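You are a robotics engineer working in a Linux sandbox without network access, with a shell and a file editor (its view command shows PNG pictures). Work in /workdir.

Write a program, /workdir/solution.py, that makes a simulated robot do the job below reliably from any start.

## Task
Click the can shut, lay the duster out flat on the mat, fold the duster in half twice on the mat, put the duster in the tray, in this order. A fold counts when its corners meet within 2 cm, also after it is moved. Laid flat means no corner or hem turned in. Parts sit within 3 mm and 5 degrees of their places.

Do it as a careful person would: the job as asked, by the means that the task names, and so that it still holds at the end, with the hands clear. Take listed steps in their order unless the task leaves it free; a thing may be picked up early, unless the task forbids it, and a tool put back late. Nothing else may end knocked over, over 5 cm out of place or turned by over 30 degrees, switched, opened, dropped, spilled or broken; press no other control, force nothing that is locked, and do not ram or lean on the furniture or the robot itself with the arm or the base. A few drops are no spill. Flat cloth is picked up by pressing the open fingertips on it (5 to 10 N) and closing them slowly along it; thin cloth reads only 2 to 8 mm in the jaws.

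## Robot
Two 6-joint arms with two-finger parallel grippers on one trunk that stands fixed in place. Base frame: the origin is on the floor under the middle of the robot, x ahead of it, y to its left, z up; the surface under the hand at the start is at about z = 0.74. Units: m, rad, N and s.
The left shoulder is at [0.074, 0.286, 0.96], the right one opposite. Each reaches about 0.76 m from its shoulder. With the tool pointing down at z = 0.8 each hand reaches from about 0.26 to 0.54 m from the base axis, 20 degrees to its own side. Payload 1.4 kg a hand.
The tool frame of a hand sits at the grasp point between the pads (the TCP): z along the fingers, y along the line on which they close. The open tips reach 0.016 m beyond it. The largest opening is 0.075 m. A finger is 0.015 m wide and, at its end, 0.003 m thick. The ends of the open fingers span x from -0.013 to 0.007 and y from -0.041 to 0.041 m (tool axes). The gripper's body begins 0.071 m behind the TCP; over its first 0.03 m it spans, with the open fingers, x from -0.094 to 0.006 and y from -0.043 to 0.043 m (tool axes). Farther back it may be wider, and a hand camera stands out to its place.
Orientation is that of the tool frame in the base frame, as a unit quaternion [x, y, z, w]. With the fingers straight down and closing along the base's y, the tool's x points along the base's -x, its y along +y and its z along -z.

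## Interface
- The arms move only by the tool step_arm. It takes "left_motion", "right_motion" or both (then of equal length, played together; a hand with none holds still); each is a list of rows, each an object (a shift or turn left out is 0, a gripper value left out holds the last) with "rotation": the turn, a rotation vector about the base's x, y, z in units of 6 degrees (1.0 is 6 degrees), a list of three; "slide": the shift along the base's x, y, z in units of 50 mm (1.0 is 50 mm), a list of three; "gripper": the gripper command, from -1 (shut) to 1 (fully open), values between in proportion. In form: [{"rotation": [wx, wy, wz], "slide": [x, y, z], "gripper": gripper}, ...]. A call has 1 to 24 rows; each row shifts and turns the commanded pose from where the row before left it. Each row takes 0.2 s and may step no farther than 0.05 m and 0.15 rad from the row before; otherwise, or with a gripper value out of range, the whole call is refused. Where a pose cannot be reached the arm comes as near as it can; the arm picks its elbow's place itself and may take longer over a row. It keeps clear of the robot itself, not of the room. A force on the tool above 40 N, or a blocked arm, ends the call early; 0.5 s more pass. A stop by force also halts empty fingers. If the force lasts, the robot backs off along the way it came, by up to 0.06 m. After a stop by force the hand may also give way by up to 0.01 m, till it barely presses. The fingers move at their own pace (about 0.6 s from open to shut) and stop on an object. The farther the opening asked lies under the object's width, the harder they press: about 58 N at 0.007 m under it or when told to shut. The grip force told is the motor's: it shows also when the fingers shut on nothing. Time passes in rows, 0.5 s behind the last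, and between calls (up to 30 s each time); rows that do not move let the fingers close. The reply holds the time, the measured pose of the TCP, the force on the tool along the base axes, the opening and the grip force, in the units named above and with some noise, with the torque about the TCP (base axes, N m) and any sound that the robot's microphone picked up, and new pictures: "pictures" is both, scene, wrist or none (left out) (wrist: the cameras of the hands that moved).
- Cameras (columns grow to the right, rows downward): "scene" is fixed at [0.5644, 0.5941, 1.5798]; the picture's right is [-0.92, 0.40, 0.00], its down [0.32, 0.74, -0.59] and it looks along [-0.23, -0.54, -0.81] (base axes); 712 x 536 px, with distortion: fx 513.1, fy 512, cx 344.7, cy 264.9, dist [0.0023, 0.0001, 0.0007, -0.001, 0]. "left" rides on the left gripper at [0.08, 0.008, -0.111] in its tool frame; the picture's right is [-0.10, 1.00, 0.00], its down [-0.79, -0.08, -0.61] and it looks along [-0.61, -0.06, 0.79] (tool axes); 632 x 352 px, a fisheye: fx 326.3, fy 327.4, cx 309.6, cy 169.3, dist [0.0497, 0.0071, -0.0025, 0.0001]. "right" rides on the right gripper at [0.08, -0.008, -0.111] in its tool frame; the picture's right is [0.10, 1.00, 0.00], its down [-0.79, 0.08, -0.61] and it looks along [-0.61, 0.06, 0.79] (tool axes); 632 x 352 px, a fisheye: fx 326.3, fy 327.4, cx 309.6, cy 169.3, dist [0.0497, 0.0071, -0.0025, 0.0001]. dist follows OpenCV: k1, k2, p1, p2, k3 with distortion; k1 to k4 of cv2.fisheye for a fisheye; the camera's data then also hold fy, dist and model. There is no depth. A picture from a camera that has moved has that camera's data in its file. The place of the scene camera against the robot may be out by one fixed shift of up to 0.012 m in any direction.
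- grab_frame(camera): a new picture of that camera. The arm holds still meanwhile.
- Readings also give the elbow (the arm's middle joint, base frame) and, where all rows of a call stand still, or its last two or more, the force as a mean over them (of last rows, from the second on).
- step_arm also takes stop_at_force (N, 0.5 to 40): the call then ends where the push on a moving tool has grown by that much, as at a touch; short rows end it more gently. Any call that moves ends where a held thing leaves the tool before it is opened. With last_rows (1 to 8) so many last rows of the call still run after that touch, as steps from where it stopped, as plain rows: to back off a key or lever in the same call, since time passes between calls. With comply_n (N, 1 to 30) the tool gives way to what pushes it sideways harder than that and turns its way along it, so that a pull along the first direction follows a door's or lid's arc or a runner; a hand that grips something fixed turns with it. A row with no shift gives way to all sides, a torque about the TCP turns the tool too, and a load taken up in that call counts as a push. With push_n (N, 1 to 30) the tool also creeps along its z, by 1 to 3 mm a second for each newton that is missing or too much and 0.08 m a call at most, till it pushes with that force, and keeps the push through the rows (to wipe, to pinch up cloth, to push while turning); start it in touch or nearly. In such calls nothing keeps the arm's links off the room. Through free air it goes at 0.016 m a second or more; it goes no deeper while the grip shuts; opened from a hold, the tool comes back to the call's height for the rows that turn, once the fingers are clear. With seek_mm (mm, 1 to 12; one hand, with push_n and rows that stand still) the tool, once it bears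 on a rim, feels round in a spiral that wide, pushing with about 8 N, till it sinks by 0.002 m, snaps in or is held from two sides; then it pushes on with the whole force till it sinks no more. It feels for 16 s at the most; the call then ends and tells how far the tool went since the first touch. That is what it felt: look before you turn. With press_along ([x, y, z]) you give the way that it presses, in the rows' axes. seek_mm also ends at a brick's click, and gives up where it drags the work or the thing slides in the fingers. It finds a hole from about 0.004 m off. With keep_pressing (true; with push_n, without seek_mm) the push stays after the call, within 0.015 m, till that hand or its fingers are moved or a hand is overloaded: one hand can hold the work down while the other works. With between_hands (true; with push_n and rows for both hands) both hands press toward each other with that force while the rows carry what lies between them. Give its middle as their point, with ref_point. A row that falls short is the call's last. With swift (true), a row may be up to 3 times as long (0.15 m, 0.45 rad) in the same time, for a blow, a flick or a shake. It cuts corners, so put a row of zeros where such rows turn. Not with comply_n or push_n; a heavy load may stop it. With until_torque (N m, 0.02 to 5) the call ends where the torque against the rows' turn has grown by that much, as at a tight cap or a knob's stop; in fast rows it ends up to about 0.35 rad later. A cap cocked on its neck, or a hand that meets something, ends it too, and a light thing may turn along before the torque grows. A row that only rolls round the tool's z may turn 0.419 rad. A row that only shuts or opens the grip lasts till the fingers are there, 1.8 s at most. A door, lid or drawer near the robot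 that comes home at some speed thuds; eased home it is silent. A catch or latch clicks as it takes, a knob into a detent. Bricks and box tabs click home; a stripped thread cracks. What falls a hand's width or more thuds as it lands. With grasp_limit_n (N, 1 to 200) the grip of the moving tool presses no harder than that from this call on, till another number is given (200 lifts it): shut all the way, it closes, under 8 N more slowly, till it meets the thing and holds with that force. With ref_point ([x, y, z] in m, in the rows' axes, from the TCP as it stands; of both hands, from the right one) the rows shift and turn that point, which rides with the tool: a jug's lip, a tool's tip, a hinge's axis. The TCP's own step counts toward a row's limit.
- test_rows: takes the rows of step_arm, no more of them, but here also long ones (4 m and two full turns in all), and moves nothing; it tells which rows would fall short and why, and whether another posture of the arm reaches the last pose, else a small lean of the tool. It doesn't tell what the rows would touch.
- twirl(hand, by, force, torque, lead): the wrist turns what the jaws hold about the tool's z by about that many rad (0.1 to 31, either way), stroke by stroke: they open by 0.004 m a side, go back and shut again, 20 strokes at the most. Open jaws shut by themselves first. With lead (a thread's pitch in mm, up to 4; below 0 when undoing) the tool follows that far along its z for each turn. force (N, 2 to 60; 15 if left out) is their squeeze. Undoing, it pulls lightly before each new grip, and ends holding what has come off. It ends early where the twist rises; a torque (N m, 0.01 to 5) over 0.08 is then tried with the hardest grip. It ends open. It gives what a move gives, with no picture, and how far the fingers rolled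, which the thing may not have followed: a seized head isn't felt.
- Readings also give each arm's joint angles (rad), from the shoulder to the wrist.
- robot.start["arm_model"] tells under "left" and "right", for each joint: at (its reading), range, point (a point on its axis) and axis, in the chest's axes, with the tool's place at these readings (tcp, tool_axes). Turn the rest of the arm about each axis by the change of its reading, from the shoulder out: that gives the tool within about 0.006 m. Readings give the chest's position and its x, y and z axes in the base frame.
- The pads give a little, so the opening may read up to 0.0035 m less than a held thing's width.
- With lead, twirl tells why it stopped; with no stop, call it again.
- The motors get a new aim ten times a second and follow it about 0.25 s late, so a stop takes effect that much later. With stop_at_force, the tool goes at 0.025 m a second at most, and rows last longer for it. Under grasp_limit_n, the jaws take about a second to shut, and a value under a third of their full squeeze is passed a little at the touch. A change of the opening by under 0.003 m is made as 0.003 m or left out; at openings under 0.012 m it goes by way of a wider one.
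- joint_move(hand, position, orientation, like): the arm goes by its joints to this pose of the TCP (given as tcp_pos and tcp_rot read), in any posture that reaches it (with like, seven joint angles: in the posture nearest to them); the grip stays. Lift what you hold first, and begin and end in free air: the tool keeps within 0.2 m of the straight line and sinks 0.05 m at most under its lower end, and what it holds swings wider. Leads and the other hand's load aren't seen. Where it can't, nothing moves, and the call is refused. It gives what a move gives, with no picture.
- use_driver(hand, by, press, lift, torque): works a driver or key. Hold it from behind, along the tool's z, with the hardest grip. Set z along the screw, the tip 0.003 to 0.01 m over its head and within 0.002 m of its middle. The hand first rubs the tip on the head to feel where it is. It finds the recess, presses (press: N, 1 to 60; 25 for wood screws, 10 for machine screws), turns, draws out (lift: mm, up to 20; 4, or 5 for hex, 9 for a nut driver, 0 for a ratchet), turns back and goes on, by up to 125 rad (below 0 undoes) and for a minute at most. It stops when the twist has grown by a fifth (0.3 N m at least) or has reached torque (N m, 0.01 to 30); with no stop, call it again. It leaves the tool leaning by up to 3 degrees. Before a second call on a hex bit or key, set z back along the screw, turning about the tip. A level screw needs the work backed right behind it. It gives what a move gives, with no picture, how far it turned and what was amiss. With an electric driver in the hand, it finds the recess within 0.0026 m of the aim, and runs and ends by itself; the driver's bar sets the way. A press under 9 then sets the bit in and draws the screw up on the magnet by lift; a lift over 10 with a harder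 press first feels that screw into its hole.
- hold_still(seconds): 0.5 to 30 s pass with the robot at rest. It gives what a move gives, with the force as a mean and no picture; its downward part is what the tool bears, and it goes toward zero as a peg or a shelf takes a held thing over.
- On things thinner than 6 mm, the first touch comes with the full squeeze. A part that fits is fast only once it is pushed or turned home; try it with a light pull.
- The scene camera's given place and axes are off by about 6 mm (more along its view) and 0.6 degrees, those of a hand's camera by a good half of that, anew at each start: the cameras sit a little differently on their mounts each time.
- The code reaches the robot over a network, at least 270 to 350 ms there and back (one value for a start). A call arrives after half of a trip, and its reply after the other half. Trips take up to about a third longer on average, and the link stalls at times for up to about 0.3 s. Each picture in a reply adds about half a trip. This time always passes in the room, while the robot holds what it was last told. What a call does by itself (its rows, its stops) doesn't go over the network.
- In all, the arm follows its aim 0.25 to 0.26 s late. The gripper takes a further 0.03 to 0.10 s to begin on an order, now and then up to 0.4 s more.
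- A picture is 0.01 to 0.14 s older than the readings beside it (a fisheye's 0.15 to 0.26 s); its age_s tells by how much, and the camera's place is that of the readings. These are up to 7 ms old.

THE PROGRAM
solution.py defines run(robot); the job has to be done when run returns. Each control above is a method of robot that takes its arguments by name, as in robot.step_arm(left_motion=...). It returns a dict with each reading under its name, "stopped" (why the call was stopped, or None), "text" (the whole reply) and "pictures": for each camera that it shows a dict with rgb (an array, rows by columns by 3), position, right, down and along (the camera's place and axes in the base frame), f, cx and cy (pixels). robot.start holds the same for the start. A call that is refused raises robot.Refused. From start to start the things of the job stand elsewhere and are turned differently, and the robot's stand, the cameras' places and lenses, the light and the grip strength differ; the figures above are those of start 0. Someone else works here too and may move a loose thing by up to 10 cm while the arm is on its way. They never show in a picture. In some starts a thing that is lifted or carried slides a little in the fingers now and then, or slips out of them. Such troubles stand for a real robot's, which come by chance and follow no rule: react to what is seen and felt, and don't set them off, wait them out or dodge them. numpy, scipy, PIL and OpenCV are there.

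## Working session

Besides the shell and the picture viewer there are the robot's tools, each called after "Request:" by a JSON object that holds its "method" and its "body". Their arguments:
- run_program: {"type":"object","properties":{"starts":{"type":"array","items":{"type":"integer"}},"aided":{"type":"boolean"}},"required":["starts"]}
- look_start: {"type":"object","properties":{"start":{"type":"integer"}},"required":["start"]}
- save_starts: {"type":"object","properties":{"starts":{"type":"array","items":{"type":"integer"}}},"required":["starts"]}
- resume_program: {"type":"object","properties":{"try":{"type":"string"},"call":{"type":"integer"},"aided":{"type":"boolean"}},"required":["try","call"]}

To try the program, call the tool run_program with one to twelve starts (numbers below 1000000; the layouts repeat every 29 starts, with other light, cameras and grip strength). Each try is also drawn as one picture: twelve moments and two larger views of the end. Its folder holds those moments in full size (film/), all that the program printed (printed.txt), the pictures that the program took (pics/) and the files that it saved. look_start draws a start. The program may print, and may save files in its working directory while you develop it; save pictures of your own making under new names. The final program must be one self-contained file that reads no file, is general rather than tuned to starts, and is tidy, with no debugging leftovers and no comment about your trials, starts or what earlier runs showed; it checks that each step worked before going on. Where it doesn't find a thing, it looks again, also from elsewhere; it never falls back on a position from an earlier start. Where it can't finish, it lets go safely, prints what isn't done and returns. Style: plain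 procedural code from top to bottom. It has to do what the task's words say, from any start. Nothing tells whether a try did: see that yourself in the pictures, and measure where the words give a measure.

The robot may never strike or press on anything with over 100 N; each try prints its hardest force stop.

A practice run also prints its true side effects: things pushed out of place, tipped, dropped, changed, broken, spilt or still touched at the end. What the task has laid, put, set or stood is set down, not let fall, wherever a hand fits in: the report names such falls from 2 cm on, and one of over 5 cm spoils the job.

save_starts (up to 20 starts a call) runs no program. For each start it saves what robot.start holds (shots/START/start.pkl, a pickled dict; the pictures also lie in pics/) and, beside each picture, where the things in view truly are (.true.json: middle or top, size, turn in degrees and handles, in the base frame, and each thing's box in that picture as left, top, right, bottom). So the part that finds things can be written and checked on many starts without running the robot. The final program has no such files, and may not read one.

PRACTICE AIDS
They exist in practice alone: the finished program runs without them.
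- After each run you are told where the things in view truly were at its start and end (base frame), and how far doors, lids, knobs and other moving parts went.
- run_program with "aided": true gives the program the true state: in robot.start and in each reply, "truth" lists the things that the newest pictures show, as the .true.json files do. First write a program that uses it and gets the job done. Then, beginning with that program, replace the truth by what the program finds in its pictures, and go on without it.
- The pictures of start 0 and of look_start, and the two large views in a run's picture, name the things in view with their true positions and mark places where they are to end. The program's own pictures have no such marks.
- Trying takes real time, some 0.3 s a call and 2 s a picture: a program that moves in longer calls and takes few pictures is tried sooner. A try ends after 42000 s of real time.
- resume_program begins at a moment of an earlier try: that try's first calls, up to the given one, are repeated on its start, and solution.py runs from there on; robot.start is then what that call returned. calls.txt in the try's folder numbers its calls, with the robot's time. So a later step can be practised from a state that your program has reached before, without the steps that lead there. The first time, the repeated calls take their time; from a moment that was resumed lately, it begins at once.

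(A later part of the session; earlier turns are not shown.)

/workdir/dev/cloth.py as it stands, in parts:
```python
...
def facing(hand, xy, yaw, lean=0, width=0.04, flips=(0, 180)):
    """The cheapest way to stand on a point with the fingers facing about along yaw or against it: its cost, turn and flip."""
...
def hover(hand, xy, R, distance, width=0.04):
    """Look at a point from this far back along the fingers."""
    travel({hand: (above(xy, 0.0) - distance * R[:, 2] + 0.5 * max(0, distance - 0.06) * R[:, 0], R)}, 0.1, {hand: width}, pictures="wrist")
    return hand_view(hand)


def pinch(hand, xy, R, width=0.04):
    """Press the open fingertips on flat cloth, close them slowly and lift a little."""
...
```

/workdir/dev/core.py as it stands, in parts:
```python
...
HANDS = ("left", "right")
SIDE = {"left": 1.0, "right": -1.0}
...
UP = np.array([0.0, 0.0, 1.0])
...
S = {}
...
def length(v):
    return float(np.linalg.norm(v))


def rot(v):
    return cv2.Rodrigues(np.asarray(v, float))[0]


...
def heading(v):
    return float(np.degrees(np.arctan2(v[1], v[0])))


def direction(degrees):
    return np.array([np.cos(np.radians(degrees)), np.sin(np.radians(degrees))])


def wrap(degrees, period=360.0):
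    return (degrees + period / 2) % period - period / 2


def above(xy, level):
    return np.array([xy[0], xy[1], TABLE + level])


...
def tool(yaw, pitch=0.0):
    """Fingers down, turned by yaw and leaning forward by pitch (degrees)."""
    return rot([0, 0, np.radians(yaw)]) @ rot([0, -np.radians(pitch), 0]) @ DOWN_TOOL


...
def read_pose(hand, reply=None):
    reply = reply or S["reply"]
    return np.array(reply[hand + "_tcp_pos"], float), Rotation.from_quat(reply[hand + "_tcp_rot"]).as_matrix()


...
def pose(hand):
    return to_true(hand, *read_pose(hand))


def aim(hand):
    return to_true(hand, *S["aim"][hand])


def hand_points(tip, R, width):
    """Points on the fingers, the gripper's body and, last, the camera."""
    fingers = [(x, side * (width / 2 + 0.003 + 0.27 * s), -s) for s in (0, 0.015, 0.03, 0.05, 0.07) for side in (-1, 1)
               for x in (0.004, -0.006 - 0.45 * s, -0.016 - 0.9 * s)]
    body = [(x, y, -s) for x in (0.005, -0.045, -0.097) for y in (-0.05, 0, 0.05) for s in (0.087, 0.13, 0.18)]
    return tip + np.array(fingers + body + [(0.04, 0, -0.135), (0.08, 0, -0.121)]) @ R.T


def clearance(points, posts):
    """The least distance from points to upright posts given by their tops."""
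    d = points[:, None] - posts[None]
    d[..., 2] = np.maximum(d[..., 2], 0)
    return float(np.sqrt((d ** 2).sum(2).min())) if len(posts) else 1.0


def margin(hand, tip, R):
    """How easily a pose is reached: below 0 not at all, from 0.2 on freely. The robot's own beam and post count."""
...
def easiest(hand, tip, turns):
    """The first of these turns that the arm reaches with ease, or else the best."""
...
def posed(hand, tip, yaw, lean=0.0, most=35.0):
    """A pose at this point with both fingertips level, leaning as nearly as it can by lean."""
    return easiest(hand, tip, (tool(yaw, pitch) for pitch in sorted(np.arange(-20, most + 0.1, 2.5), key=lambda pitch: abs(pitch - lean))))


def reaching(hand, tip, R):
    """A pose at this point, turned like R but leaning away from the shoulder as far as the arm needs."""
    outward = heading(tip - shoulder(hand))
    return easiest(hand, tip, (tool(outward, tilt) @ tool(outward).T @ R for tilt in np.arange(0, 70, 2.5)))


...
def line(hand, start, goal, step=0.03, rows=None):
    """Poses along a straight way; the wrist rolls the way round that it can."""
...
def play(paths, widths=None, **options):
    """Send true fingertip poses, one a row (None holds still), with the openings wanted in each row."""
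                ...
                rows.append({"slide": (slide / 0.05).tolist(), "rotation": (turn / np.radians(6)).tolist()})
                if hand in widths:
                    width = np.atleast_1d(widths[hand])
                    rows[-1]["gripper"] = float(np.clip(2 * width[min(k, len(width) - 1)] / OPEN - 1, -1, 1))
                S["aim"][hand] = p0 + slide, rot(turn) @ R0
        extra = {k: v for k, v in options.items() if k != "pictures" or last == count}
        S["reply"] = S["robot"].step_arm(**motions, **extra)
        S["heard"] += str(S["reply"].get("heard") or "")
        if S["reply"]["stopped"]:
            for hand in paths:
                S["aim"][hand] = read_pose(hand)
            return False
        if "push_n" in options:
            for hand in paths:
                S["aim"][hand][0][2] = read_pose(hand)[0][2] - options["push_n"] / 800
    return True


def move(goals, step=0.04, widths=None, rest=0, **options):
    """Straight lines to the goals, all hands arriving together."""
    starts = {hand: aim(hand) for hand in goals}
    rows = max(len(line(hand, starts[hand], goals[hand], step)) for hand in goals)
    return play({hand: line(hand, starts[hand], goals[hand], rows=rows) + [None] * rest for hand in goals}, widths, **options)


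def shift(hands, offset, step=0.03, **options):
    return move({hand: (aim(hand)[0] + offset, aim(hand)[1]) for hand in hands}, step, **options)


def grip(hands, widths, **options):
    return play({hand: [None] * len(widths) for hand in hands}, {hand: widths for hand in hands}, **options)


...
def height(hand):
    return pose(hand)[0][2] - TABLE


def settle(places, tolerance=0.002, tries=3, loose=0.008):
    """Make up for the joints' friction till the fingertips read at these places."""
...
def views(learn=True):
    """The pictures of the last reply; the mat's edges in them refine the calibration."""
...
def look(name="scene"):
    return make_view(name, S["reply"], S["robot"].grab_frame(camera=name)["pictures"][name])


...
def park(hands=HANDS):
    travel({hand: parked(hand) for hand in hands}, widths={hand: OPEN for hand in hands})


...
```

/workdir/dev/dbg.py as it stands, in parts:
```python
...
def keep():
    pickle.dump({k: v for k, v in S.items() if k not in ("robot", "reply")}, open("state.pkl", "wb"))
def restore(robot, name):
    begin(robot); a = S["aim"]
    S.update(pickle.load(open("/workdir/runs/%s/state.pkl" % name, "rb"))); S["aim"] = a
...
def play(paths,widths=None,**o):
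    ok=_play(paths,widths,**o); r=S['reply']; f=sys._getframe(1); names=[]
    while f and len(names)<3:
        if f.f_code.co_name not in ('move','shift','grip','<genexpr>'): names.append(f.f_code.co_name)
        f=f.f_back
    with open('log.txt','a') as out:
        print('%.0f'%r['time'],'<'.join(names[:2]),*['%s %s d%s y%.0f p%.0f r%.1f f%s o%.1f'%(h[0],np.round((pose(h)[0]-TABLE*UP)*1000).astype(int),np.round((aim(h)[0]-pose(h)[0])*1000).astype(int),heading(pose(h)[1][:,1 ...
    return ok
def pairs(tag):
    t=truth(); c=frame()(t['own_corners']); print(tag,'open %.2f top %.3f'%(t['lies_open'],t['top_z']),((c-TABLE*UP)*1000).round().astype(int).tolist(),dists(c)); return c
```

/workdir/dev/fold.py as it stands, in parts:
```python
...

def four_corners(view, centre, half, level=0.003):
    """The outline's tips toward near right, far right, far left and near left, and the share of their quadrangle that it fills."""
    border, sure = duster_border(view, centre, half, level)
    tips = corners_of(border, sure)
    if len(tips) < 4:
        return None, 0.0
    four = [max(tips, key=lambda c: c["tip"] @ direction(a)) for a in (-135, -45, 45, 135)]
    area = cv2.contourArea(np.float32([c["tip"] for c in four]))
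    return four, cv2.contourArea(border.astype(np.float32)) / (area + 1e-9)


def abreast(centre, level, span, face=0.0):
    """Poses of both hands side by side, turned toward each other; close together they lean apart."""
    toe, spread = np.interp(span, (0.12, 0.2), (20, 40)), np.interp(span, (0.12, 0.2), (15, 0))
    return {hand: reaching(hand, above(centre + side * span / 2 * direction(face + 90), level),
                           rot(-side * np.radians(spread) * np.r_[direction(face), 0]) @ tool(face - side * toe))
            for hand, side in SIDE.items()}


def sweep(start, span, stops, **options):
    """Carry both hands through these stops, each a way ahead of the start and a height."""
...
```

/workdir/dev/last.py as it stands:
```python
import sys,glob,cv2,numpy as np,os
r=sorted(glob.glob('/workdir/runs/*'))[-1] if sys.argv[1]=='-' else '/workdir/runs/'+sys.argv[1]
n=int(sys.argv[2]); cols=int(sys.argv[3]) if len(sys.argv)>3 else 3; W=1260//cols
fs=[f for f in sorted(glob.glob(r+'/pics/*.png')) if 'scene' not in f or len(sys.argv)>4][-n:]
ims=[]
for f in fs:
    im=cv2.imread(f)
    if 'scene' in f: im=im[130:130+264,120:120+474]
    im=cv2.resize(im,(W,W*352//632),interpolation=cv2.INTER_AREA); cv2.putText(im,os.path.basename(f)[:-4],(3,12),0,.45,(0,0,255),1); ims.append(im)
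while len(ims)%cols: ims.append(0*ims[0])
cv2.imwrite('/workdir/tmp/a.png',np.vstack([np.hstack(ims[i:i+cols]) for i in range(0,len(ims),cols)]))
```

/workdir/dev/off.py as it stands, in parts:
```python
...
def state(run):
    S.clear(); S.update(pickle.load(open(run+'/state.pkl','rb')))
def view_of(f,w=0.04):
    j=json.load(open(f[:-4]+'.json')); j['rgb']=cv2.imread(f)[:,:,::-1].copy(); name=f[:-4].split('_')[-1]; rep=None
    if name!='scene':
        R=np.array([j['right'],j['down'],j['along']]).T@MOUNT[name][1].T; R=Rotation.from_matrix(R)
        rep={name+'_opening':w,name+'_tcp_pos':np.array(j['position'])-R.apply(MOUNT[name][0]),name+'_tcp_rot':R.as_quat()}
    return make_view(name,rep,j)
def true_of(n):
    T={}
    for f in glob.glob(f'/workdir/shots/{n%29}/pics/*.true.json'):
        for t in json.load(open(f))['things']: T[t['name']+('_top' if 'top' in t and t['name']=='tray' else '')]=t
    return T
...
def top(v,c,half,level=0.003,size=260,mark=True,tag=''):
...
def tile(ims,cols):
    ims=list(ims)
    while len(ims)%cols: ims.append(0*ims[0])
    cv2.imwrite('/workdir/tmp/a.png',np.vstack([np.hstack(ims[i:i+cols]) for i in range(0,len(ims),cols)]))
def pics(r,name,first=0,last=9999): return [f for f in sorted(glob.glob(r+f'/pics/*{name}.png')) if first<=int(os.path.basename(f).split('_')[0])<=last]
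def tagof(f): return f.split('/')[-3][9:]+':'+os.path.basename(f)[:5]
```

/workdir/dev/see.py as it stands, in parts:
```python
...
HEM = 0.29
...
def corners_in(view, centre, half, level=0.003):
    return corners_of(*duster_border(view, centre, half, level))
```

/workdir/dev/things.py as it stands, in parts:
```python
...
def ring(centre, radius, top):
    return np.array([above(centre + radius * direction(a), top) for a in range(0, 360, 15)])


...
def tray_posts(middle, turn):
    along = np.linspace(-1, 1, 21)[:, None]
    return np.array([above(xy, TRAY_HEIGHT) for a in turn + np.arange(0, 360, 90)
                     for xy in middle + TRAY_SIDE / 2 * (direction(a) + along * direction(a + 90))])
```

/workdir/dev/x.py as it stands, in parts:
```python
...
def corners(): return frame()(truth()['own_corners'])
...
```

View /workdir/tmp/a.png

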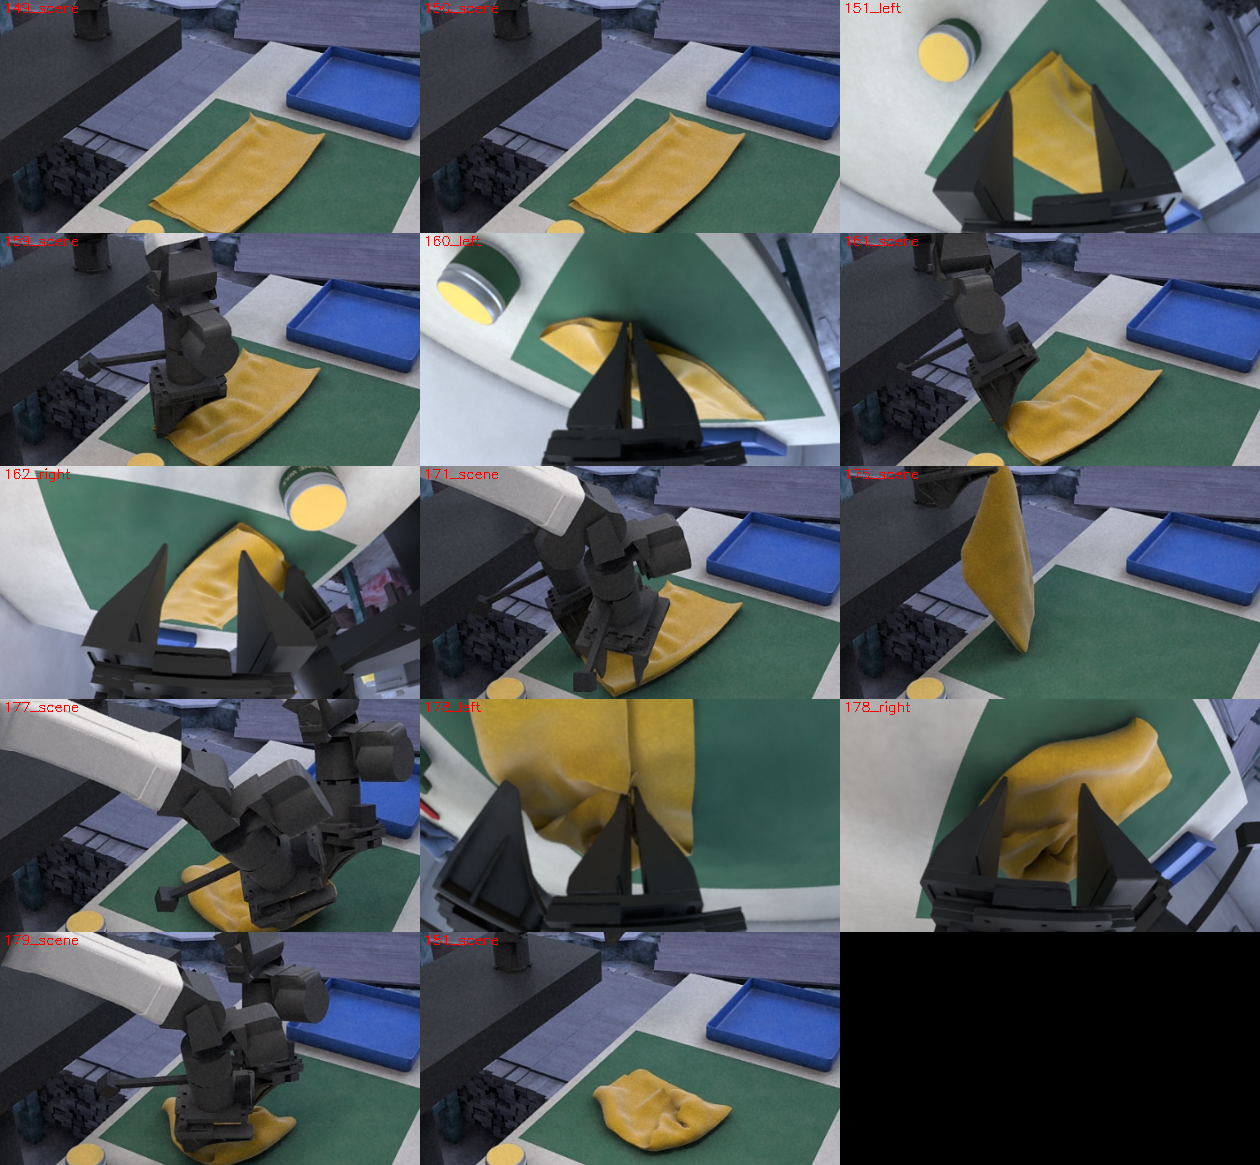

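```bash
cd /workdir/dev; python3 - <<'E'
s=open('dbg.py').read()
s=s.replace("l.startswith(('left','right','time',","l.startswith(('left_','right_','left joints','right joints','time',")
open('dbg.py','w').write(s)
s=open('fold.py').read()
s=s[:s.index('def abreast')]+'''def abreast(centre, level, span, face):
    """Poses of both hands side by side, turned toward each other; close together they lean apart."""
    toe, spread = np.interp(span, (0.12, 0.2), (15, 35)), np.interp(span, (0.12, 0.2), (18, 0))
    return {hand: reaching(hand, above(centre + side * span / 2 * direction(face + 90), level),
                           rot(-side * np.radians(spread) * np.r_[direction(face), 0]) @ tool(face - side * toe))
            for hand, side in SIDE.items()}


def strain(hand, p, R, posts):
    return (1 + R[2, 2]) * 4 + 30 * max(0, 0.2 - margin(hand, p, R)) + 100 * max(0, 0.03 - clearance(hand_points(p, R, 0.04), posts))


def strip_end(start, face):
    """The loose and the folded corner at the nearer end of the duster after its first fold."""
    loose = start + np.sign(face) * HEM / 2 * direction(face + 90)
    return loose, loose + HEM / 2 * direction(face)


def plan_fold():
    """Where to lay the first fold, and facing which way, so that both hands can take its nearer end afterwards."""
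    posts, plans = np.vstack([ring(S["can"], 0.03, 0.045), tray_posts(*S["tray"])]), []
    for face in (-60, -45, -30, 30, 45, 60):
        room = S["mat"][3:] - 0.008 - np.abs(direction(face)) * HEM / 4 - np.abs(direction(face + 90)) * HEM / 2
        for offset in [(a, b) for a in (-1, 0, 1) for b in (-1, 0, 1)]:
            start = S["mat"][:2] + room * offset - HEM / 4 * direction(face)
            poses = [item for ahead, level in ((-0.05, 0.28), (0.2, 0.08), (0.01, 0.01))
                     for item in abreast(start + ahead * direction(face), level, 0.255, face).items()]
            along = face - 90 * np.sign(face)
            for hand, corner, toe in zip(HANDS[::-int(np.sign(face))], strip_end(start, face), (45, 15)):
                poses.append((hand, posed(hand, above(corner, 0), along - toe * SIDE[hand])))
            plans.append((sum(strain(hand, p, R, posts) for hand, (p, R) in poses) + 3 * abs(along) / 60, start, face, offset,
                          np.array([strain(hand, p, R, posts) for hand, (p, R) in poses])))
    return sorted(plans, key=lambda plan: plan[0])
'''
open('fold.py','w').write(s)
E
cat > t2.py <<'E'
exec(open('off.py').read()); exec(open('cloth.py').read()); exec(open('fold.py').read())
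import time
np.set_printoptions(precision=2)
for n in (0,1,2,3,5,6,7,10,12,14,16,19,22,24,28):
    T=true_of(n); m=np.array(T['mat']['top'][:2])
    S.update(error={h:np.zeros(24) for h in HANDS},tip={h:np.zeros(3) for h in HANDS},mat=np.r_[m,0,0.19,0.174],can=np.array(T['wax can']['centre'][:2]),tray=(np.array([0.45,m[1]+0.32]),0))
    t=time.time(); P=plan_fold()
    for p in P[:1]+[q for q in P if q[2]*P[0][2]<0][:1]: print(n,m,'%.1f'%p[0],p[2],p[3],p[4].round(1),'%.1fs'%(time.time()-t))
E
python3 t2.py
```

```text
0 [0.41 0.06] 2.2 -60 (0, 1) [0.1 0.2 0.4 0.  0.  0.  0.  0. ] 2.2s
0 [0.41 0.06] 2.7 60 (0, -1) [0.1 0.2 0.  0.9 0.  0.  0.  0. ] 2.2s
1 [0.41 0.06] 2.2 -60 (0, 1) [0.1 0.2 0.4 0.  0.  0.  0.  0. ] 2.1s
1 [0.41 0.06] 2.7 60 (0, -1) [0.1 0.2 0.  0.9 0.  0.  0.  0. ] 2.1s
2 [0.46 0.06] 2.4 -60 (-1, 1) [0.1 0.2 0.5 0.  0.  0.  0.  0. ] 2.0s
2 [0.46 0.06] 3.1 60 (-1, -1) [0.1 0.2 0.  1.2 0.  0.  0.  0. ] 2.0s
3 [0.46 0.01] 2.6 60 (-1, -1) [0.1 0.2 0.  0.8 0.  0.  0.  0. ] 1.9s
3 [0.46 0.01] 2.7 -60 (-1, 1) [0.2 0.2 0.8 0.  0.  0.  0.  0. ] 1.9s
5 [0.46 0.2 ] 2.8 -60 (-1, 0) [0.1 0.8 0.2 0.  0.  0.1 0.  0.1] 2.9s
5 [0.46 0.2 ] 14.6 60 (-1, -1) [0.1 0.6 0.  8.4 0.  0.3 3.7 0. ] 2.9s
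6 [0.41 0.15] 2.2 -60 (0, -1) [0.1 0.3 0.2 0.  0.  0.  0.  0. ] 2.6s
6 [0.41 0.15] 4.3 60 (1, -1) [0.1 0.4 0.  2.2 0.  0.1 0.  0. ] 2.6s
7 [0.36 0.2 ] 3.0 -60 (1, 0) [0.1 0.6 0.  0.  0.  0.7 0.1 0. ] 3.4s
7 [0.36 0.2 ] 10.1 60 (0, -1) [0.2 0.3 0.  1.9 0.7 0.1 5.5 0. ] 3.4s
10 [0.41 0.06] 2.3 -60 (1, 1) [0.1 0.2 0.5 0.  0.  0.  0.  0. ] 2.1s
10 [0.41 0.06] 2.7 60 (0, -1) [0.1 0.2 0.  0.9 0.  0.  0.  0. ] 2.1s
12 [0.46 0.01] 2.6 60 (-1, -1) [0.1 0.2 0.  0.8 0.  0.  0.  0. ] 1.9s
12 [0.46 0.01] 2.7 -60 (-1, 1) [0.2 0.2 0.8 0.  0.  0.  0.  0. ] 1.9s
14 [0.46 0.1 ] 2.3 -60 (-1, 0) [0.1 0.2 0.5 0.  0.  0.  0.  0. ] 2.2s
14 [0.46 0.1 ] 3.5 60 (-1, -1) [0.1 0.3 0.  1.6 0.  0.1 0.  0. ] 2.2s
16 [0.46 0.06] 2.8 -60 (-1, 1) [0.1 0.2 0.5 0.  0.  0.  0.  0.4] 2.0s
16 [0.46 0.06] 3.1 60 (-1, -1) [0.1 0.2 0.  1.2 0.  0.  0.  0. ] 2.0s
19 [0.41 0.01] 2.3 -60 (0, 1) [0.1 0.1 0.5 0.  0.  0.  0.  0. ] 2.0s
19 [0.41 0.01] 2.4 60 (0, -1) [0.1 0.1 0.  0.6 0.  0.  0.  0. ] 2.0s
22 [0.46 0.1 ] 2.4 -60 (-1, 1) [0.1 0.4 0.4 0.  0.  0.  0.  0. ] 2.2s
22 [0.46 0.1 ] 3.5 60 (-1, -1) [0.1 0.3 0.  1.6 0.  0.1 0.  0. ] 2.2s
24 [0.46 0.2 ] 2.6 -60 (-1, -1) [0.1 0.6 0.3 0.  0.  0.  0.  0. ] 2.9s
24 [0.46 0.2 ] 14.6 60 (-1, -1) [0.1 0.6 0.  8.4 0.  0.3 3.7 0. ] 2.9s
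28 [0.36 0.01] 2.9 -60 (1, 1) [0.1 0.1 0.4 0.  0.  0.7 0.1 0. ] 2.7s
28 [0.36 0.01] 3.0 60 (1, -1) [0.1 0.1 0.  0.5 0.7 0.  0.1 0. ] 2.7s
```

```bash
cd /workdir/dev; python3 - <<'E'
s=open('fold.py').read()
s=s[:s.index('def strain')]+'''def sweep(start, face, span, stops, **options):
    """Carry both hands through these stops, each a way ahead of the start and a height."""
    paths, last = {hand: [] for hand in HANDS}, {hand: aim(hand) for hand in HANDS}
    for ahead, level in stops:
        goals = abreast(start + ahead * direction(face), level, span, face)
        rows = max(len(line(hand, last[hand], goals[hand], 0.025)) for hand in HANDS)
        for hand in HANDS:
            paths[hand] += line(hand, last[hand], goals[hand], rows=rows)
        last = goals
    play({hand: path + [None] * 2 for hand, path in paths.items()}, **options)


def lay_folded(start, face, span, bites):
    """Lay the hanging duster's lower half on the mat, then bring the held corners back onto its corners."""
    sweep(start, face, span, [(-0.05, 0.31)]); pairs('hang')
    sweep(start, face, span, [(-0.05, 0.26), (0.04, 0.19), (0.215, 0.09)]); pairs('half')
    sweep(start, face, span, [(0.15, 0.08), (0.06, 0.04)], pictures="wrist"); pairs('back')
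    spots = {}
    for hand, view in views().items():
        side = SIDE[hand]
        guess = start + 0.02 * direction(face) + side * (span / 2 + 0.015) * direction(face + 90)
        tips = [c for c in corners_in(view, guess, 0.09) if abs(wrap(c["inward"] - face + 45 * side)) < 35]
        print(hand, [(c["tip"], round(c["angle"]), round(c["blunt"] * 1000)) for c in tips])
        if not tips:
            return False
        corner = min(tips, key=lambda c: c["tip"] @ direction(face))
        spots[hand] = corner["tip"] + bites[hand] * direction(face - 45 * side)
    across = spots["left"] - spots["right"]
    goals = abreast((spots["left"] + spots["right"]) / 2, 0.012, span, heading(across) - 90)
    move(goals, 0.015, rest=1)
    settle({hand: p for hand, (p, R) in goals.items()}, 0.003, 2); grip(HANDS, [0], pictures="wrist"); pairs('over')
    grip(HANDS, [0.02, 0.03, 0.03])
    shift(HANDS, 0.07 * UP, 0.01, rest=1, pictures="wrist")
    return True


def fold_first():
    face, middle = -60, (pose("left")[0] + pose("right")[0])[:2] / 2
    start = np.clip([0.42, 0.19], S["mat"][:2] - [0.02, 0.03], S["mat"][:2] + [0.02, 0.03]) - HEM / 4 * direction(face)
    move(abreast(middle + [0.05, 0], 0.15, 0.255, 0), 0.025)
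    move(abreast(start, 0.31, 0.255, -25), 0.025)
    return lay_folded(start, face, 0.255, {"left": 0.012, "right": 0.012})


def fold_again(a, b):
    face = heading(a["tip"] - b["tip"]) - 90
    R = facing("left", a["tip"], face - 45, flips=(0,))[1]
    near = corners_in(hover("left", a["tip"], R, 0.07, 0.05), a["tip"], 0.1)
    a = min(near, key=lambda c: length(c["tip"] - a["tip"]))
    if not pinch("left", a["tip"] + 0.015 * direction(face - 45), R, 0.05):
        return False
    pairs('A')
    move({"left": (above(pose("left")[0], 0.035), rot(-np.radians(28) * np.r_[direction(face), 0]) @ tool(face - 15))}, rest=2, pictures="wrist"); pairs('A up')
    R = posed("right", above(b["tip"], 0), face + 20)[1]
    near = corners_in(hover("right", b["tip"], R, 0.07, 0.04), b["tip"], 0.1)
    b = min(near, key=lambda c: length(c["tip"] - b["tip"]))
    if not pinch("right", b["tip"] + 0.012 * direction(b["inward"]), R, 0.04):
        return False
    pairs('B')
    middle, span = (pose("left")[0] + pose("right")[0])[:2] / 2, length((pose("left")[0] - pose("right")[0])[:2])
    print("span", span)
    span = 0.105
    move(abreast(middle + 0.06 * direction(face), 0.15, span, face), 0.025)
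    return lay_folded(np.array([0.33, np.clip(0.05, S["mat"][1] - 0.04, S["mat"][1] + 0.04)]), 15, span, {"left": 0.015, "right": 0.012})
'''
s=s.replace("def four_corners(view, centre, half, level=0.003):","def four_corners(view, centre, half, face=0.0, level=0.003):").replace("direction(a)) for a in (-135","direction(face + a)) for a in (-135")
open('fold.py','w').write(s)
E
cat > e20.py <<'E'
def run(robot):
    restore(robot,'027_start5')
    fold_first(); park(); pairs('done'); keep()
    four,fill=four_corners(look(),S['mat'][:2],0.26,-60)
    print([(c['tip'],round(c['angle']),round(c['blunt']*1000)) for c in four],fill)
    fold_again(four[0],four[1]); park(); pairs('done'); keep()
E
./mk.sh core.py things.py can.py tray.py see.py cloth.py fold.py dbg.py e20.py
```

```text
dups ['play']
```

Request:
{"method": "resume_program", "body": {"try": "027_start5", "call": 97, "aided": true}}

```text
start 5: the program ran to its end; ended at 270 s after 34 calls; force stops 0; side effects: none; picture: runs/037_start5/film.png
truly, at the start (base frame, m): wax can middle [0.385, -0.018, 0.759], turned 49.0 degrees; wax can lid middle [0.328, -0.136, 0.746], turned 102.0 degrees; duster middle [0.566, -0.032, 0.761], its own corners [[0.52, 0.029, 0.741], [0.477, -0.042, 0.762], [0.624, -0.02, 0.742], [0.635, 0.037, 0.754]], 22% lying open; mat top [0.46, 0.205, 0.74], turned -90.0 degrees; tray top [0.529, 0.399, 0.744], turned -69.0 degrees; crayon middle [0.371, -0.261, 0.748], turned -20.0 degrees; tray middle [0.529, 0.399, 0.755], turned -69.0 degrees
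truly, at the end (base frame, m): wax can middle [0.463, 0.006, 0.759], turned 52.0 degrees; wax can lid middle [0.328, -0.136, 0.746], turned 102.0 degrees; duster middle [0.419, 0.179, 0.748], its own corners [[0.506, 0.295, 0.746], [0.292, 0.16, 0.753], [0.268, 0.159, 0.762], [0.508, 0.309, 0.741]], 46% lying open; mat top [0.46, 0.205, 0.74], turned -90.0 degrees; tray top [0.503, 0.522, 0.744], turned -90.0 degrees; crayon middle [0.371, -0.261, 0.748], turned -20.0 degrees; blue shorts middle [0.475, -0.525, 0.766], its own corners (two of the hem, then the upper outer ends) [[0.503, -0.448, 0.741], [0.511, -0.625, 0.741], [0.47, -0.514, 0.761], [0.5, -0.505, 0.768]], the middle of its top edge [0.515, -0.454, 0.765], 21% lying open; tray middle [0.503, 0.522, 0.755], turned -90.0 degrees
hang open 0.14 top 1.067 [[485, 380, 327], [265, 226, 298], [273, 262, 34], [540, 355, 65]] [27, 27, 28, 27, 38, 38]
half open 0.76 top 0.851 [[615, 151, 107], [392, 7, 101], [282, 166, 3], [538, 310, 1]] [27, 22, 29, 21, 35, 35]
back open 0.52 top 0.808 [[555, 276, 68], [319, 136, 50], [283, 163, 3], [538, 311, 1]] [27, 7, 29, 8, 30, 28]
right []
done open 0.52 top 0.771 [[534, 297, 6], [315, 149, 2], [284, 164, 3], [539, 311, 1]] [26, 3, 29, 2, 28, 28]
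[(array([0.287, 0.162]), 90, 1), (array([ 0.371, -0.024]), 72, 14), (array([0.615, 0.186]), 86, 4), (array([0.541, 0.307]), 95, 2)] 0.8494566995975247
 pinch left yaw -20 lean -0 z 1.1 o 3.0
A open 0.47 top 0.777 [[517, 295, 5], [316, 153, 21], [306, 157, 32], [519, 309, 1]] [25, 2, 26, 1, 25, 26]
A up open 0.44 top 0.795 [[507, 294, 5], [310, 172, 39], [297, 175, 47], [510, 308, 1]] [23, 2, 26, 1, 25, 24]
 pinch right yaw 45 lean -0 z 1.3 o 0.0
done open 0.46 top 0.771 [[508, 294, 6], [294, 159, 13], [270, 158, 22], [510, 308, 1]] [25, 3, 28, 2, 27, 26]
```

```bash
cd /workdir/dev; python3 last.py - 24 4 s; cut -c1-220 ../runs/037_start5/log.txt | grep -v "settle<lower\|lower<"
```

```text
206 fold_first<run l [353 321 149] d[-4  0  1] y-36 p0 r0.3 f[-1 -1 -2] o1.9 r [344  63 139] d[ 5  4 11] y35 p8 r2.2 f[ 0  0 -2] o1.9  
208 fold_first<run l [462 366 318] d[-1  3 -8] y-57 p8 r20.0 f[-5 -1 -2] o1.9 r [353 132 300] d[ 0  5 10] y17 p23 r24.5 f[2 2 1] o1.9  
211 sweep<lay_folded l [492 364 317] d[ 1 -4 -7] y-95 p-4 r19.9 f[1 0 2] o1.9 r [274 225 297] d[-2  7 13] y-25 p-2 r34.5 f[3 5 1] o1.9  
216 sweep<lay_folded l [621 134  99] d[ 4 -4 -9] y-94 p5 r24.3 f[-4  1  0] o1.9 r [403   3 102] d[  1   0 -12] y-25 p-1 r1.2 f[-2 -2  1] o1.9  
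220 sweep<lay_folded l [556 263  57] d[ -9   1 -17] y-95 p0 r2.4 f[-4  0  0] o1.9 r [327 133  50] d[  0   4 -10] y-25 p-0 r5.3 f[-2 -3  0] o1.9  
226 travel<park l [229 414 236] d[-9 -4 -6] y19 p1 r0.9 f[1 0 2] o74.5 r [ 217 -414  232] d[ 3  4 -2] y-20 p-1 r-0.1 f[-1  2  0] o75.1  
230 travel<hover l [288 163  81] d[ -6   0 -11] y-21 p1 r0.5 f[0 0 1] o49.7  
237 pinch<fold_again l [298 155   1] d[-3  0 -9] y-21 p1 r0.6 f[0 0 8] o49.7  
240 shut<pinch l [301 162   1] d[-6 -7 -8] y-21 p1 r2.7 f[ 2  1 11] o3.0  
242 pinch<fold_again l [294 161  13] d[ 1 -6  7] y-21 p-0 r1.7 f[ 1  1 -1] o3.0  
245 fold_again<run l [289 167  29] d[ 5 -5  6] y7 p7 r-24.4 f[ 2 -1 -2] o2.7  
250 travel<hover r [367 -28  85] d[  1   1 -15] y44 p0 r-0.1 f[0 0 1] o40.0  
262 pinch<fold_again r [387 -22   2] d[ 3  2 -9] y45 p-1 r-0.1 f[-4 -4  6] o40.0  
264 shut<pinch r [387 -21   1] d[ 2  1 -9] y45 p-1 r0.1 f[-3 -2  6] o0.0  
266 pinch<fold_again r [383 -25   4] d[ 6  5 16] y45 p-2 r0.1 f[-1 -2  0] o0.0  
270 travel<park l [216 408 225] d[4 2 5] y20 p0 r0.4 f[-2 -1 -2] o74.5 r [ 217 -413  216] d[ 3  3 14] y-20 p-1 r-0.3 f[-2  0 -2] o75.1  
```

View /workdir/tmp/a.png

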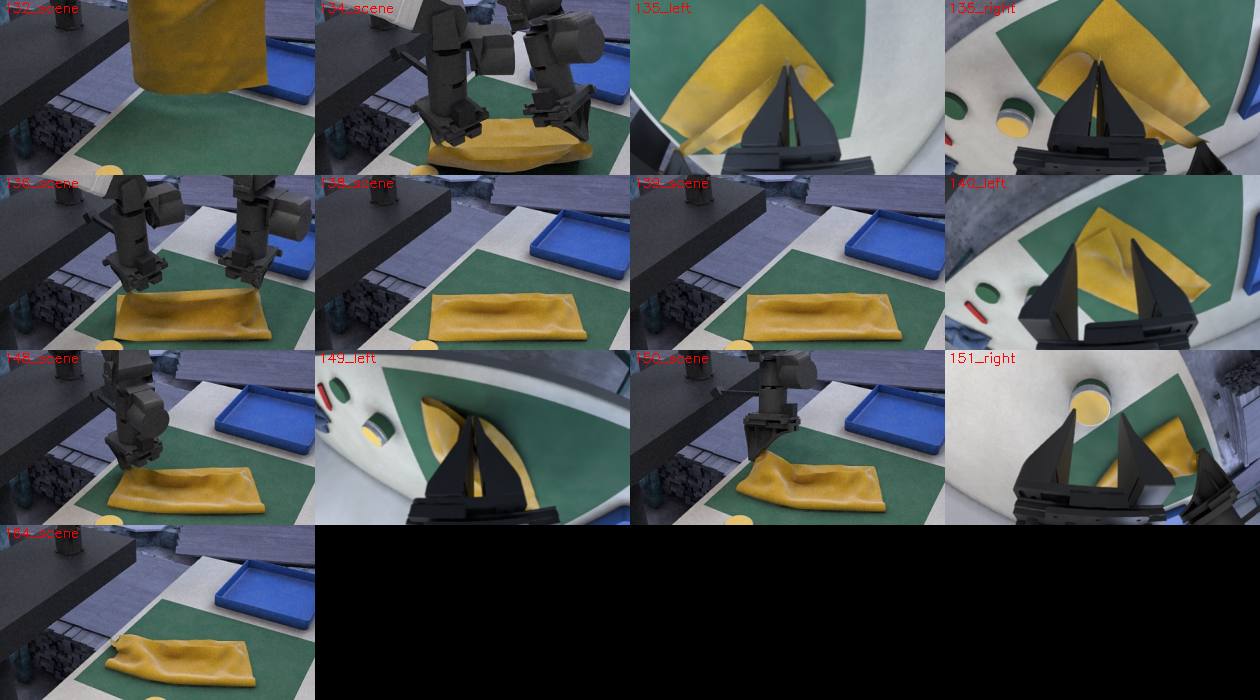

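```bash
cd /workdir/dev; python3 - <<'E'
s=open('fold.py').read()
s=s.replace("[(0.15, 0.08), (0.06, 0.04)]","[(0.15, 0.08), (0.045, 0.035)]")
open('fold.py','w').write(s)
E
cat > e20.py <<'E'
def run(robot):
    restore(robot,'027_start5')
    fold_first(); park(); pairs('done'); keep()
    four,fill=four_corners(look(),S['mat'][:2],0.26,-60)
    print([(c['tip'],round(c['angle']),round(c['blunt']*1000)) for c in four],fill)
    f=heading(four[3]['tip']-four[0]['tip'])
    fold_again(four[0],{'tip':four[0]['tip']+0.14*direction(f-90)}); park(); pairs('done'); keep()
E
./mk.sh core.py things.py can.py tray.py see.py cloth.py fold.py dbg.py e20.py
```

```text
dups ['play']
```

Request:
{"method": "resume_program", "body": {"try": "027_start5", "call": 97, "aided": true}}

```text
start 5: the program ran to its end; ended at 276 s after 35 calls; force stops 0; side effects: none; picture: runs/038_start5/film.png
truly, at the start (base frame, m): wax can middle [0.385, -0.018, 0.759], turned 49.0 degrees; wax can lid middle [0.328, -0.136, 0.746], turned 102.0 degrees; duster middle [0.566, -0.032, 0.761], its own corners [[0.52, 0.029, 0.741], [0.477, -0.042, 0.762], [0.624, -0.02, 0.742], [0.635, 0.037, 0.754]], 22% lying open; mat top [0.46, 0.205, 0.74], turned -90.0 degrees; tray top [0.529, 0.399, 0.744], turned -69.0 degrees; crayon middle [0.371, -0.261, 0.748], turned -20.0 degrees; tray middle [0.529, 0.399, 0.755], turned -69.0 degrees
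truly, at the end (base frame, m): wax can middle [0.463, 0.006, 0.759], turned 52.0 degrees; wax can lid middle [0.328, -0.136, 0.746], turned 102.0 degrees; duster middle [0.417, 0.185, 0.745], its own corners [[0.509, 0.313, 0.749], [0.268, 0.182, 0.766], [0.278, 0.15, 0.752], [0.51, 0.311, 0.741]], 47% lying open; mat top [0.46, 0.205, 0.74], turned -90.0 degrees; tray top [0.503, 0.522, 0.744], turned -90.0 degrees; crayon middle [0.371, -0.261, 0.748], turned -20.0 degrees; blue shorts middle [0.475, -0.525, 0.766], its own corners (two of the hem, then the upper outer ends) [[0.503, -0.448, 0.741], [0.511, -0.625, 0.741], [0.47, -0.514, 0.761], [0.5, -0.505, 0.768]], the middle of its top edge [0.515, -0.454, 0.765], 21% lying open; tray middle [0.503, 0.522, 0.755], turned -90.0 degrees
hang open 0.14 top 1.064 [[486, 378, 324], [264, 226, 301], [268, 258, 36], [537, 351, 61]] [27, 27, 29, 27, 38, 38]
half open 0.77 top 0.848 [[615, 151, 108], [390, 5, 97], [280, 167, 3], [536, 313, 1]] [27, 22, 29, 21, 35, 35]
back open 0.52 top 0.797 [[544, 292, 51], [310, 148, 47], [281, 165, 3], [536, 314, 1]] [27, 6, 30, 6, 30, 28]
right [(array([0.282, 0.167]), 90, 2)]
left [(array([0.537, 0.316]), 91, 2)]
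over open 0.47 top 0.766 [[528, 313, 24], [294, 176, 9], [280, 167, 3], [536, 314, 1]] [27, 2, 29, 2, 29, 28]
done open 0.51 top 0.757 [[529, 316, 9], [285, 164, 6], [278, 163, 3], [535, 314, 1]] [29, 1, 30, 1, 29, 29]
[(array([0.277, 0.169]), 83, 5), (array([0.345, 0.054]), 102, 1), (array([0.601, 0.201]), 101, 1), (array([0.53 , 0.317]), 79, 2)] 1.0488833792985386
 pinch left yaw -15 lean -0 z 1.0 o 3.2
A open 0.46 top 0.772 [[510, 313, 8], [280, 162, 23], [286, 159, 26], [511, 311, 1]] [27, 1, 27, 1, 27, 27]
A up open 0.45 top 0.790 [[512, 312, 9], [279, 167, 38], [284, 169, 43], [513, 310, 1]] [28, 1, 27, 1, 27, 28]
done open 0.47 top 0.776 [[512, 312, 9], [270, 181, 26], [280, 149, 12], [513, 310, 1]] [27, 4, 28, 1, 28, 28]
```

```bash
cd /workdir/dev; python3 last.py - 24 4 s; cut -c1-220 ../runs/038_start5/log.txt | grep -v "settle<lower\|lower<" | tail -n +5
```

```text
220 sweep<lay_folded l [544 279  40] d[-5 -1 -5] y-94 p0 r1.1 f[ 0  0 -1] o1.9 r [318 145  47] d[  1   5 -12] y-25 p-0 r5.3 f[-3 -4  0] o1.9  
222 lay_folded<fold_first l [521 300   9] d[ 2 -1  3] y-95 p0 r-0.7 f[ 4 -2  0] o1.9 r [304 162  25] d[  0   7 -13] y-24 p-1 r4.9 f[-2 -6  1] o1.9  
224 settle<lay_folded l [522 300   9] d[ 4 -2  7] y-95 p0 r-0.5 f[-2  0 -2] o1.9 r [304 172  11] d[  0   5 -12] y-24 p-1 r5.2 f[-3 -5  2] o1.9  
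225 settle<lay_folded l [526 299  13] d[ 2 -2  6] y-95 p0 r-0.0 f[-1 -1 -1] o1.9 r [304 172  11] d[ -1   3 -11] y-24 p-1 r5.3 f[2 1 1] o1.9  
226 lay_folded<fold_first l [526 299  13] d[ 2 -2  6] y-95 p0 r-0.0 f[-1 -1 -2] o1.9 r [304 172  10] d[ -1   2 -10] y-24 p-1 r5.4 f[2 3 0] o1.9  
228 lay_folded<fold_first l [525 299  13] d[ 3 -3  5] y-95 p0 r-0.2 f[0 0 0] o30.0 r [303 169   5] d[ 1  5 -5] y-24 p-1 r4.9 f[-1 -2  0] o29.7  
231 lay_folded<fold_first l [527 299  79] d[ 1 -2 10] y-95 p0 r-0.6 f[ 1  0 -1] o30.0 r [299 164  55] d[ 5 11 15] y-24 p-1 r2.5 f[ 1  0 -2] o29.7  
236 travel<park l [228 415 235] d[-8 -5 -5] y19 p1 r0.9 f[1 1 2] o75.1 r [ 217 -412  230] d[3 2 0] y-20 p-1 r-0.3 f[-2  1 -2] o74.8  
241 travel<hover l [278 170  80] d[ -6   0 -10] y-15 p1 r0.5 f[0 0 0] o50.0  
251 pinch<fold_again l [290 158   1] d[-3 -3 -9] y-15 p-0 r0.7 f[-1  2  5] o50.0  
259 shut<pinch l [291 156   1] d[-4 -1 -9] y-15 p0 r0.2 f[-2  0  8] o3.2  
261 pinch<fold_again l [286 159  11] d[ 1 -4  9] y-15 p-1 r0.6 f[ 0 -1 -2] o3.2  
264 fold_again<run l [288 164  29] d[-2 -5  6] y13 p7 r-24.4 f[ 2  0 -1] o3.2  
268 travel<hover r [343  42  87] d[  1   2 -17] y50 p0 r-0.1 f[0 0 0] o39.7  
275 travel<park l [225 411 227] d[-5 -1  3] y20 p1 r0.5 f[-1 -1 -1] o74.8 r [ 227 -432  240] d[ -7  22 -10] y-20 p-1 r-1.0 f[-3  1 -1] o74.8  
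```

View /workdir/tmp/a.png

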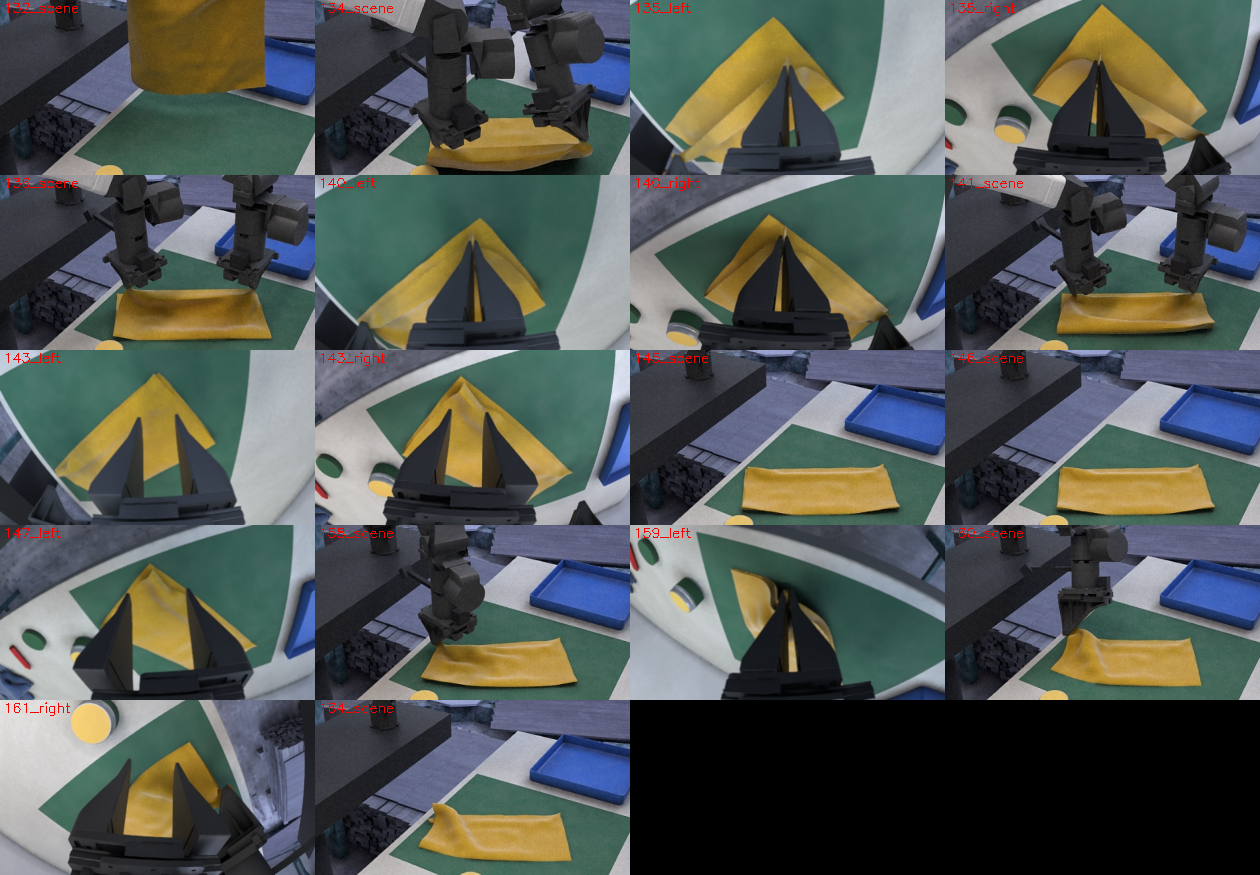

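```bash
cd /workdir/dev; tail -6 ../runs/038_start5/log.txt | cut -c1-400; grep -n "" ../runs/038_start5/calls.txt | tail -22 | tr '\n' ';'; cat > t3.py <<'E'
exec(open('off.py').read())
r='/workdir/runs/038_start5'; state(r)
ims=[top(view_of(f),np.array([0.35,0.13]),0.13,size=400,tag=tagof(f)) for f in pics(r,'left',147,147)+pics(r,'right',161,161)+pics(r,'scene',160,160)]
for k in corners_in(view_of(pics(r,'right',161,161)[0]),np.array([0.345,0.05]),0.1): print(k['tip'],k['angle'],k['inward'])
tile(ims,3)
E
python3 t3.py
```

```text
259 shut<pinch l [291 156   1] d[-4 -1 -9] y-15 p0 r0.2 f[-2  0  8] o3.2  
261 pinch<fold_again l [286 159  11] d[ 1 -4  9] y-15 p-1 r0.6 f[ 0 -1 -2] o3.2  
264 fold_again<run l [288 164  29] d[-2 -5  6] y13 p7 r-24.4 f[ 2  0 -1] o3.2  
268 travel<hover r [343  42  87] d[  1   2 -17] y50 p0 r-0.1 f[0 0 0] o39.7  
270 lower<pinch r [324  64  47] d[ -7  26 -19] y51 p-1 r-0.1 f[-4 -6  0] o39.7   right hand out of reach, approached as far as the arm can: row 4 (row 4: the arm would meet the other arm; short by 0.005 m and 0.0 rad)
275 travel<park l [225 411 227] d[-5 -1  3] y20 p1 r0.5 f[-1 -1 -1] o74.8 r [ 227 -432  240] d[ -7  22 -10] y-20 p-1 r-1.0 f[-3  1 -1] o74.8  
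111:111 228.5 s step_arm;112:112 230.9 s step_arm;113:113 236.1 s step_arm;114:114 236.4 s grab_frame;115:115 236.9 s grab_frame;116:116 240.7 s step_arm;117:117 242.7 s step_arm;118:118 244.0 s step_arm;119:119 245.6 s step_arm;120:120 246.9 s step_arm;121:121 248.1 s step_arm;122:122 249.3 s step_arm;123:123 251.2 s step_arm;124:124 259.0 s step_arm;125:125 260.7 s step_arm;126:126 261.0 s grab_frame;127:127 263.6 s step_arm;128:128 264.1 s grab_frame;129:129 268.5 s step_arm;130:130 270.4 s step_arm;131:131 274.8 s step_arm;132:132 275.2 s grab_frame;[0.309 0.081] 90.22782176877251 49.16901109487764
```

View /workdir/tmp/a.png

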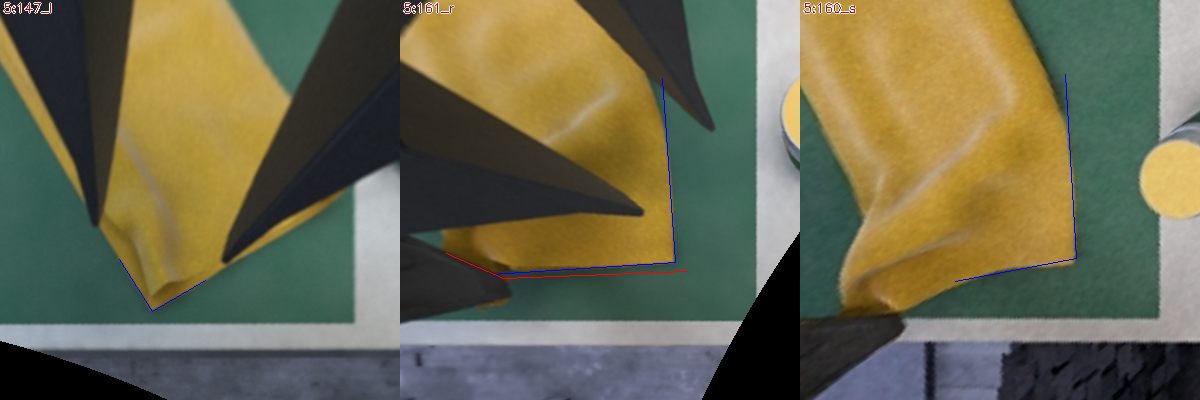

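```bash
cd /workdir/dev; python3 - <<'E'
s=open('core.py').read()
old=s[s.index('        if S["reply"]["stopped"]:\n            for hand in paths:'):s.index('        if "push_n" in options:')]
new='''        short = [hand for hand in paths if S["reply"]["stopped"] or hand + " hand out of reach" in S["reply"]["text"]]
        for hand in short:
            S["aim"][hand] = read_pose(hand)
        if short:
            return False
'''
open('core.py','w').write(s.replace(old,new))
s=open('fold.py').read()
old=s[s.index('    move({"left": (above(pose("left")[0], 0.035)'):s.index("    pairs('B')")]
new='''    away = rot(-np.radians(38) * np.r_[direction(face), 0])
    move({"left": easiest("left", above(pose("left")[0][:2] + 0.02 * direction(face + 70), 0.03), (away @ tool(face, pitch) for pitch in (0, -10, -20)))}, rest=2); pairs('A up')
    spot = pose("left")[0][:2] + 0.11 * direction(face - 100)
    R = posed("right", above(spot, 0), face)[1]
    near = corners_in(hover("right", spot, R, 0.07, 0.04), spot, 0.1)
    b = min(near, key=lambda c: length(c["tip"] - spot)); print(b["tip"], b["inward"], length(b["tip"] - pose("left")[0][:2]))
    if not pinch("right", b["tip"] + 0.013 * direction(b["inward"]), posed("right", above(spot, 0), b["inward"] - 35)[1], 0.04):
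        return False
'''
open('fold.py','w').write(s.replace(old,new))
E
cat > e20.py <<'E'
def run(robot):
    restore(robot,'038_start5')
    four,fill=four_corners(look(),S['mat'][:2],0.26,-60)
    f=heading(four[3]['tip']-four[0]['tip'])
    fold_again(four[0],{'tip':four[0]['tip']+0.14*direction(f-90)}); park(); pairs('done'); keep()
E
./mk.sh core.py things.py can.py tray.py see.py cloth.py fold.py dbg.py e20.py
```

```text
dups ['play']
```

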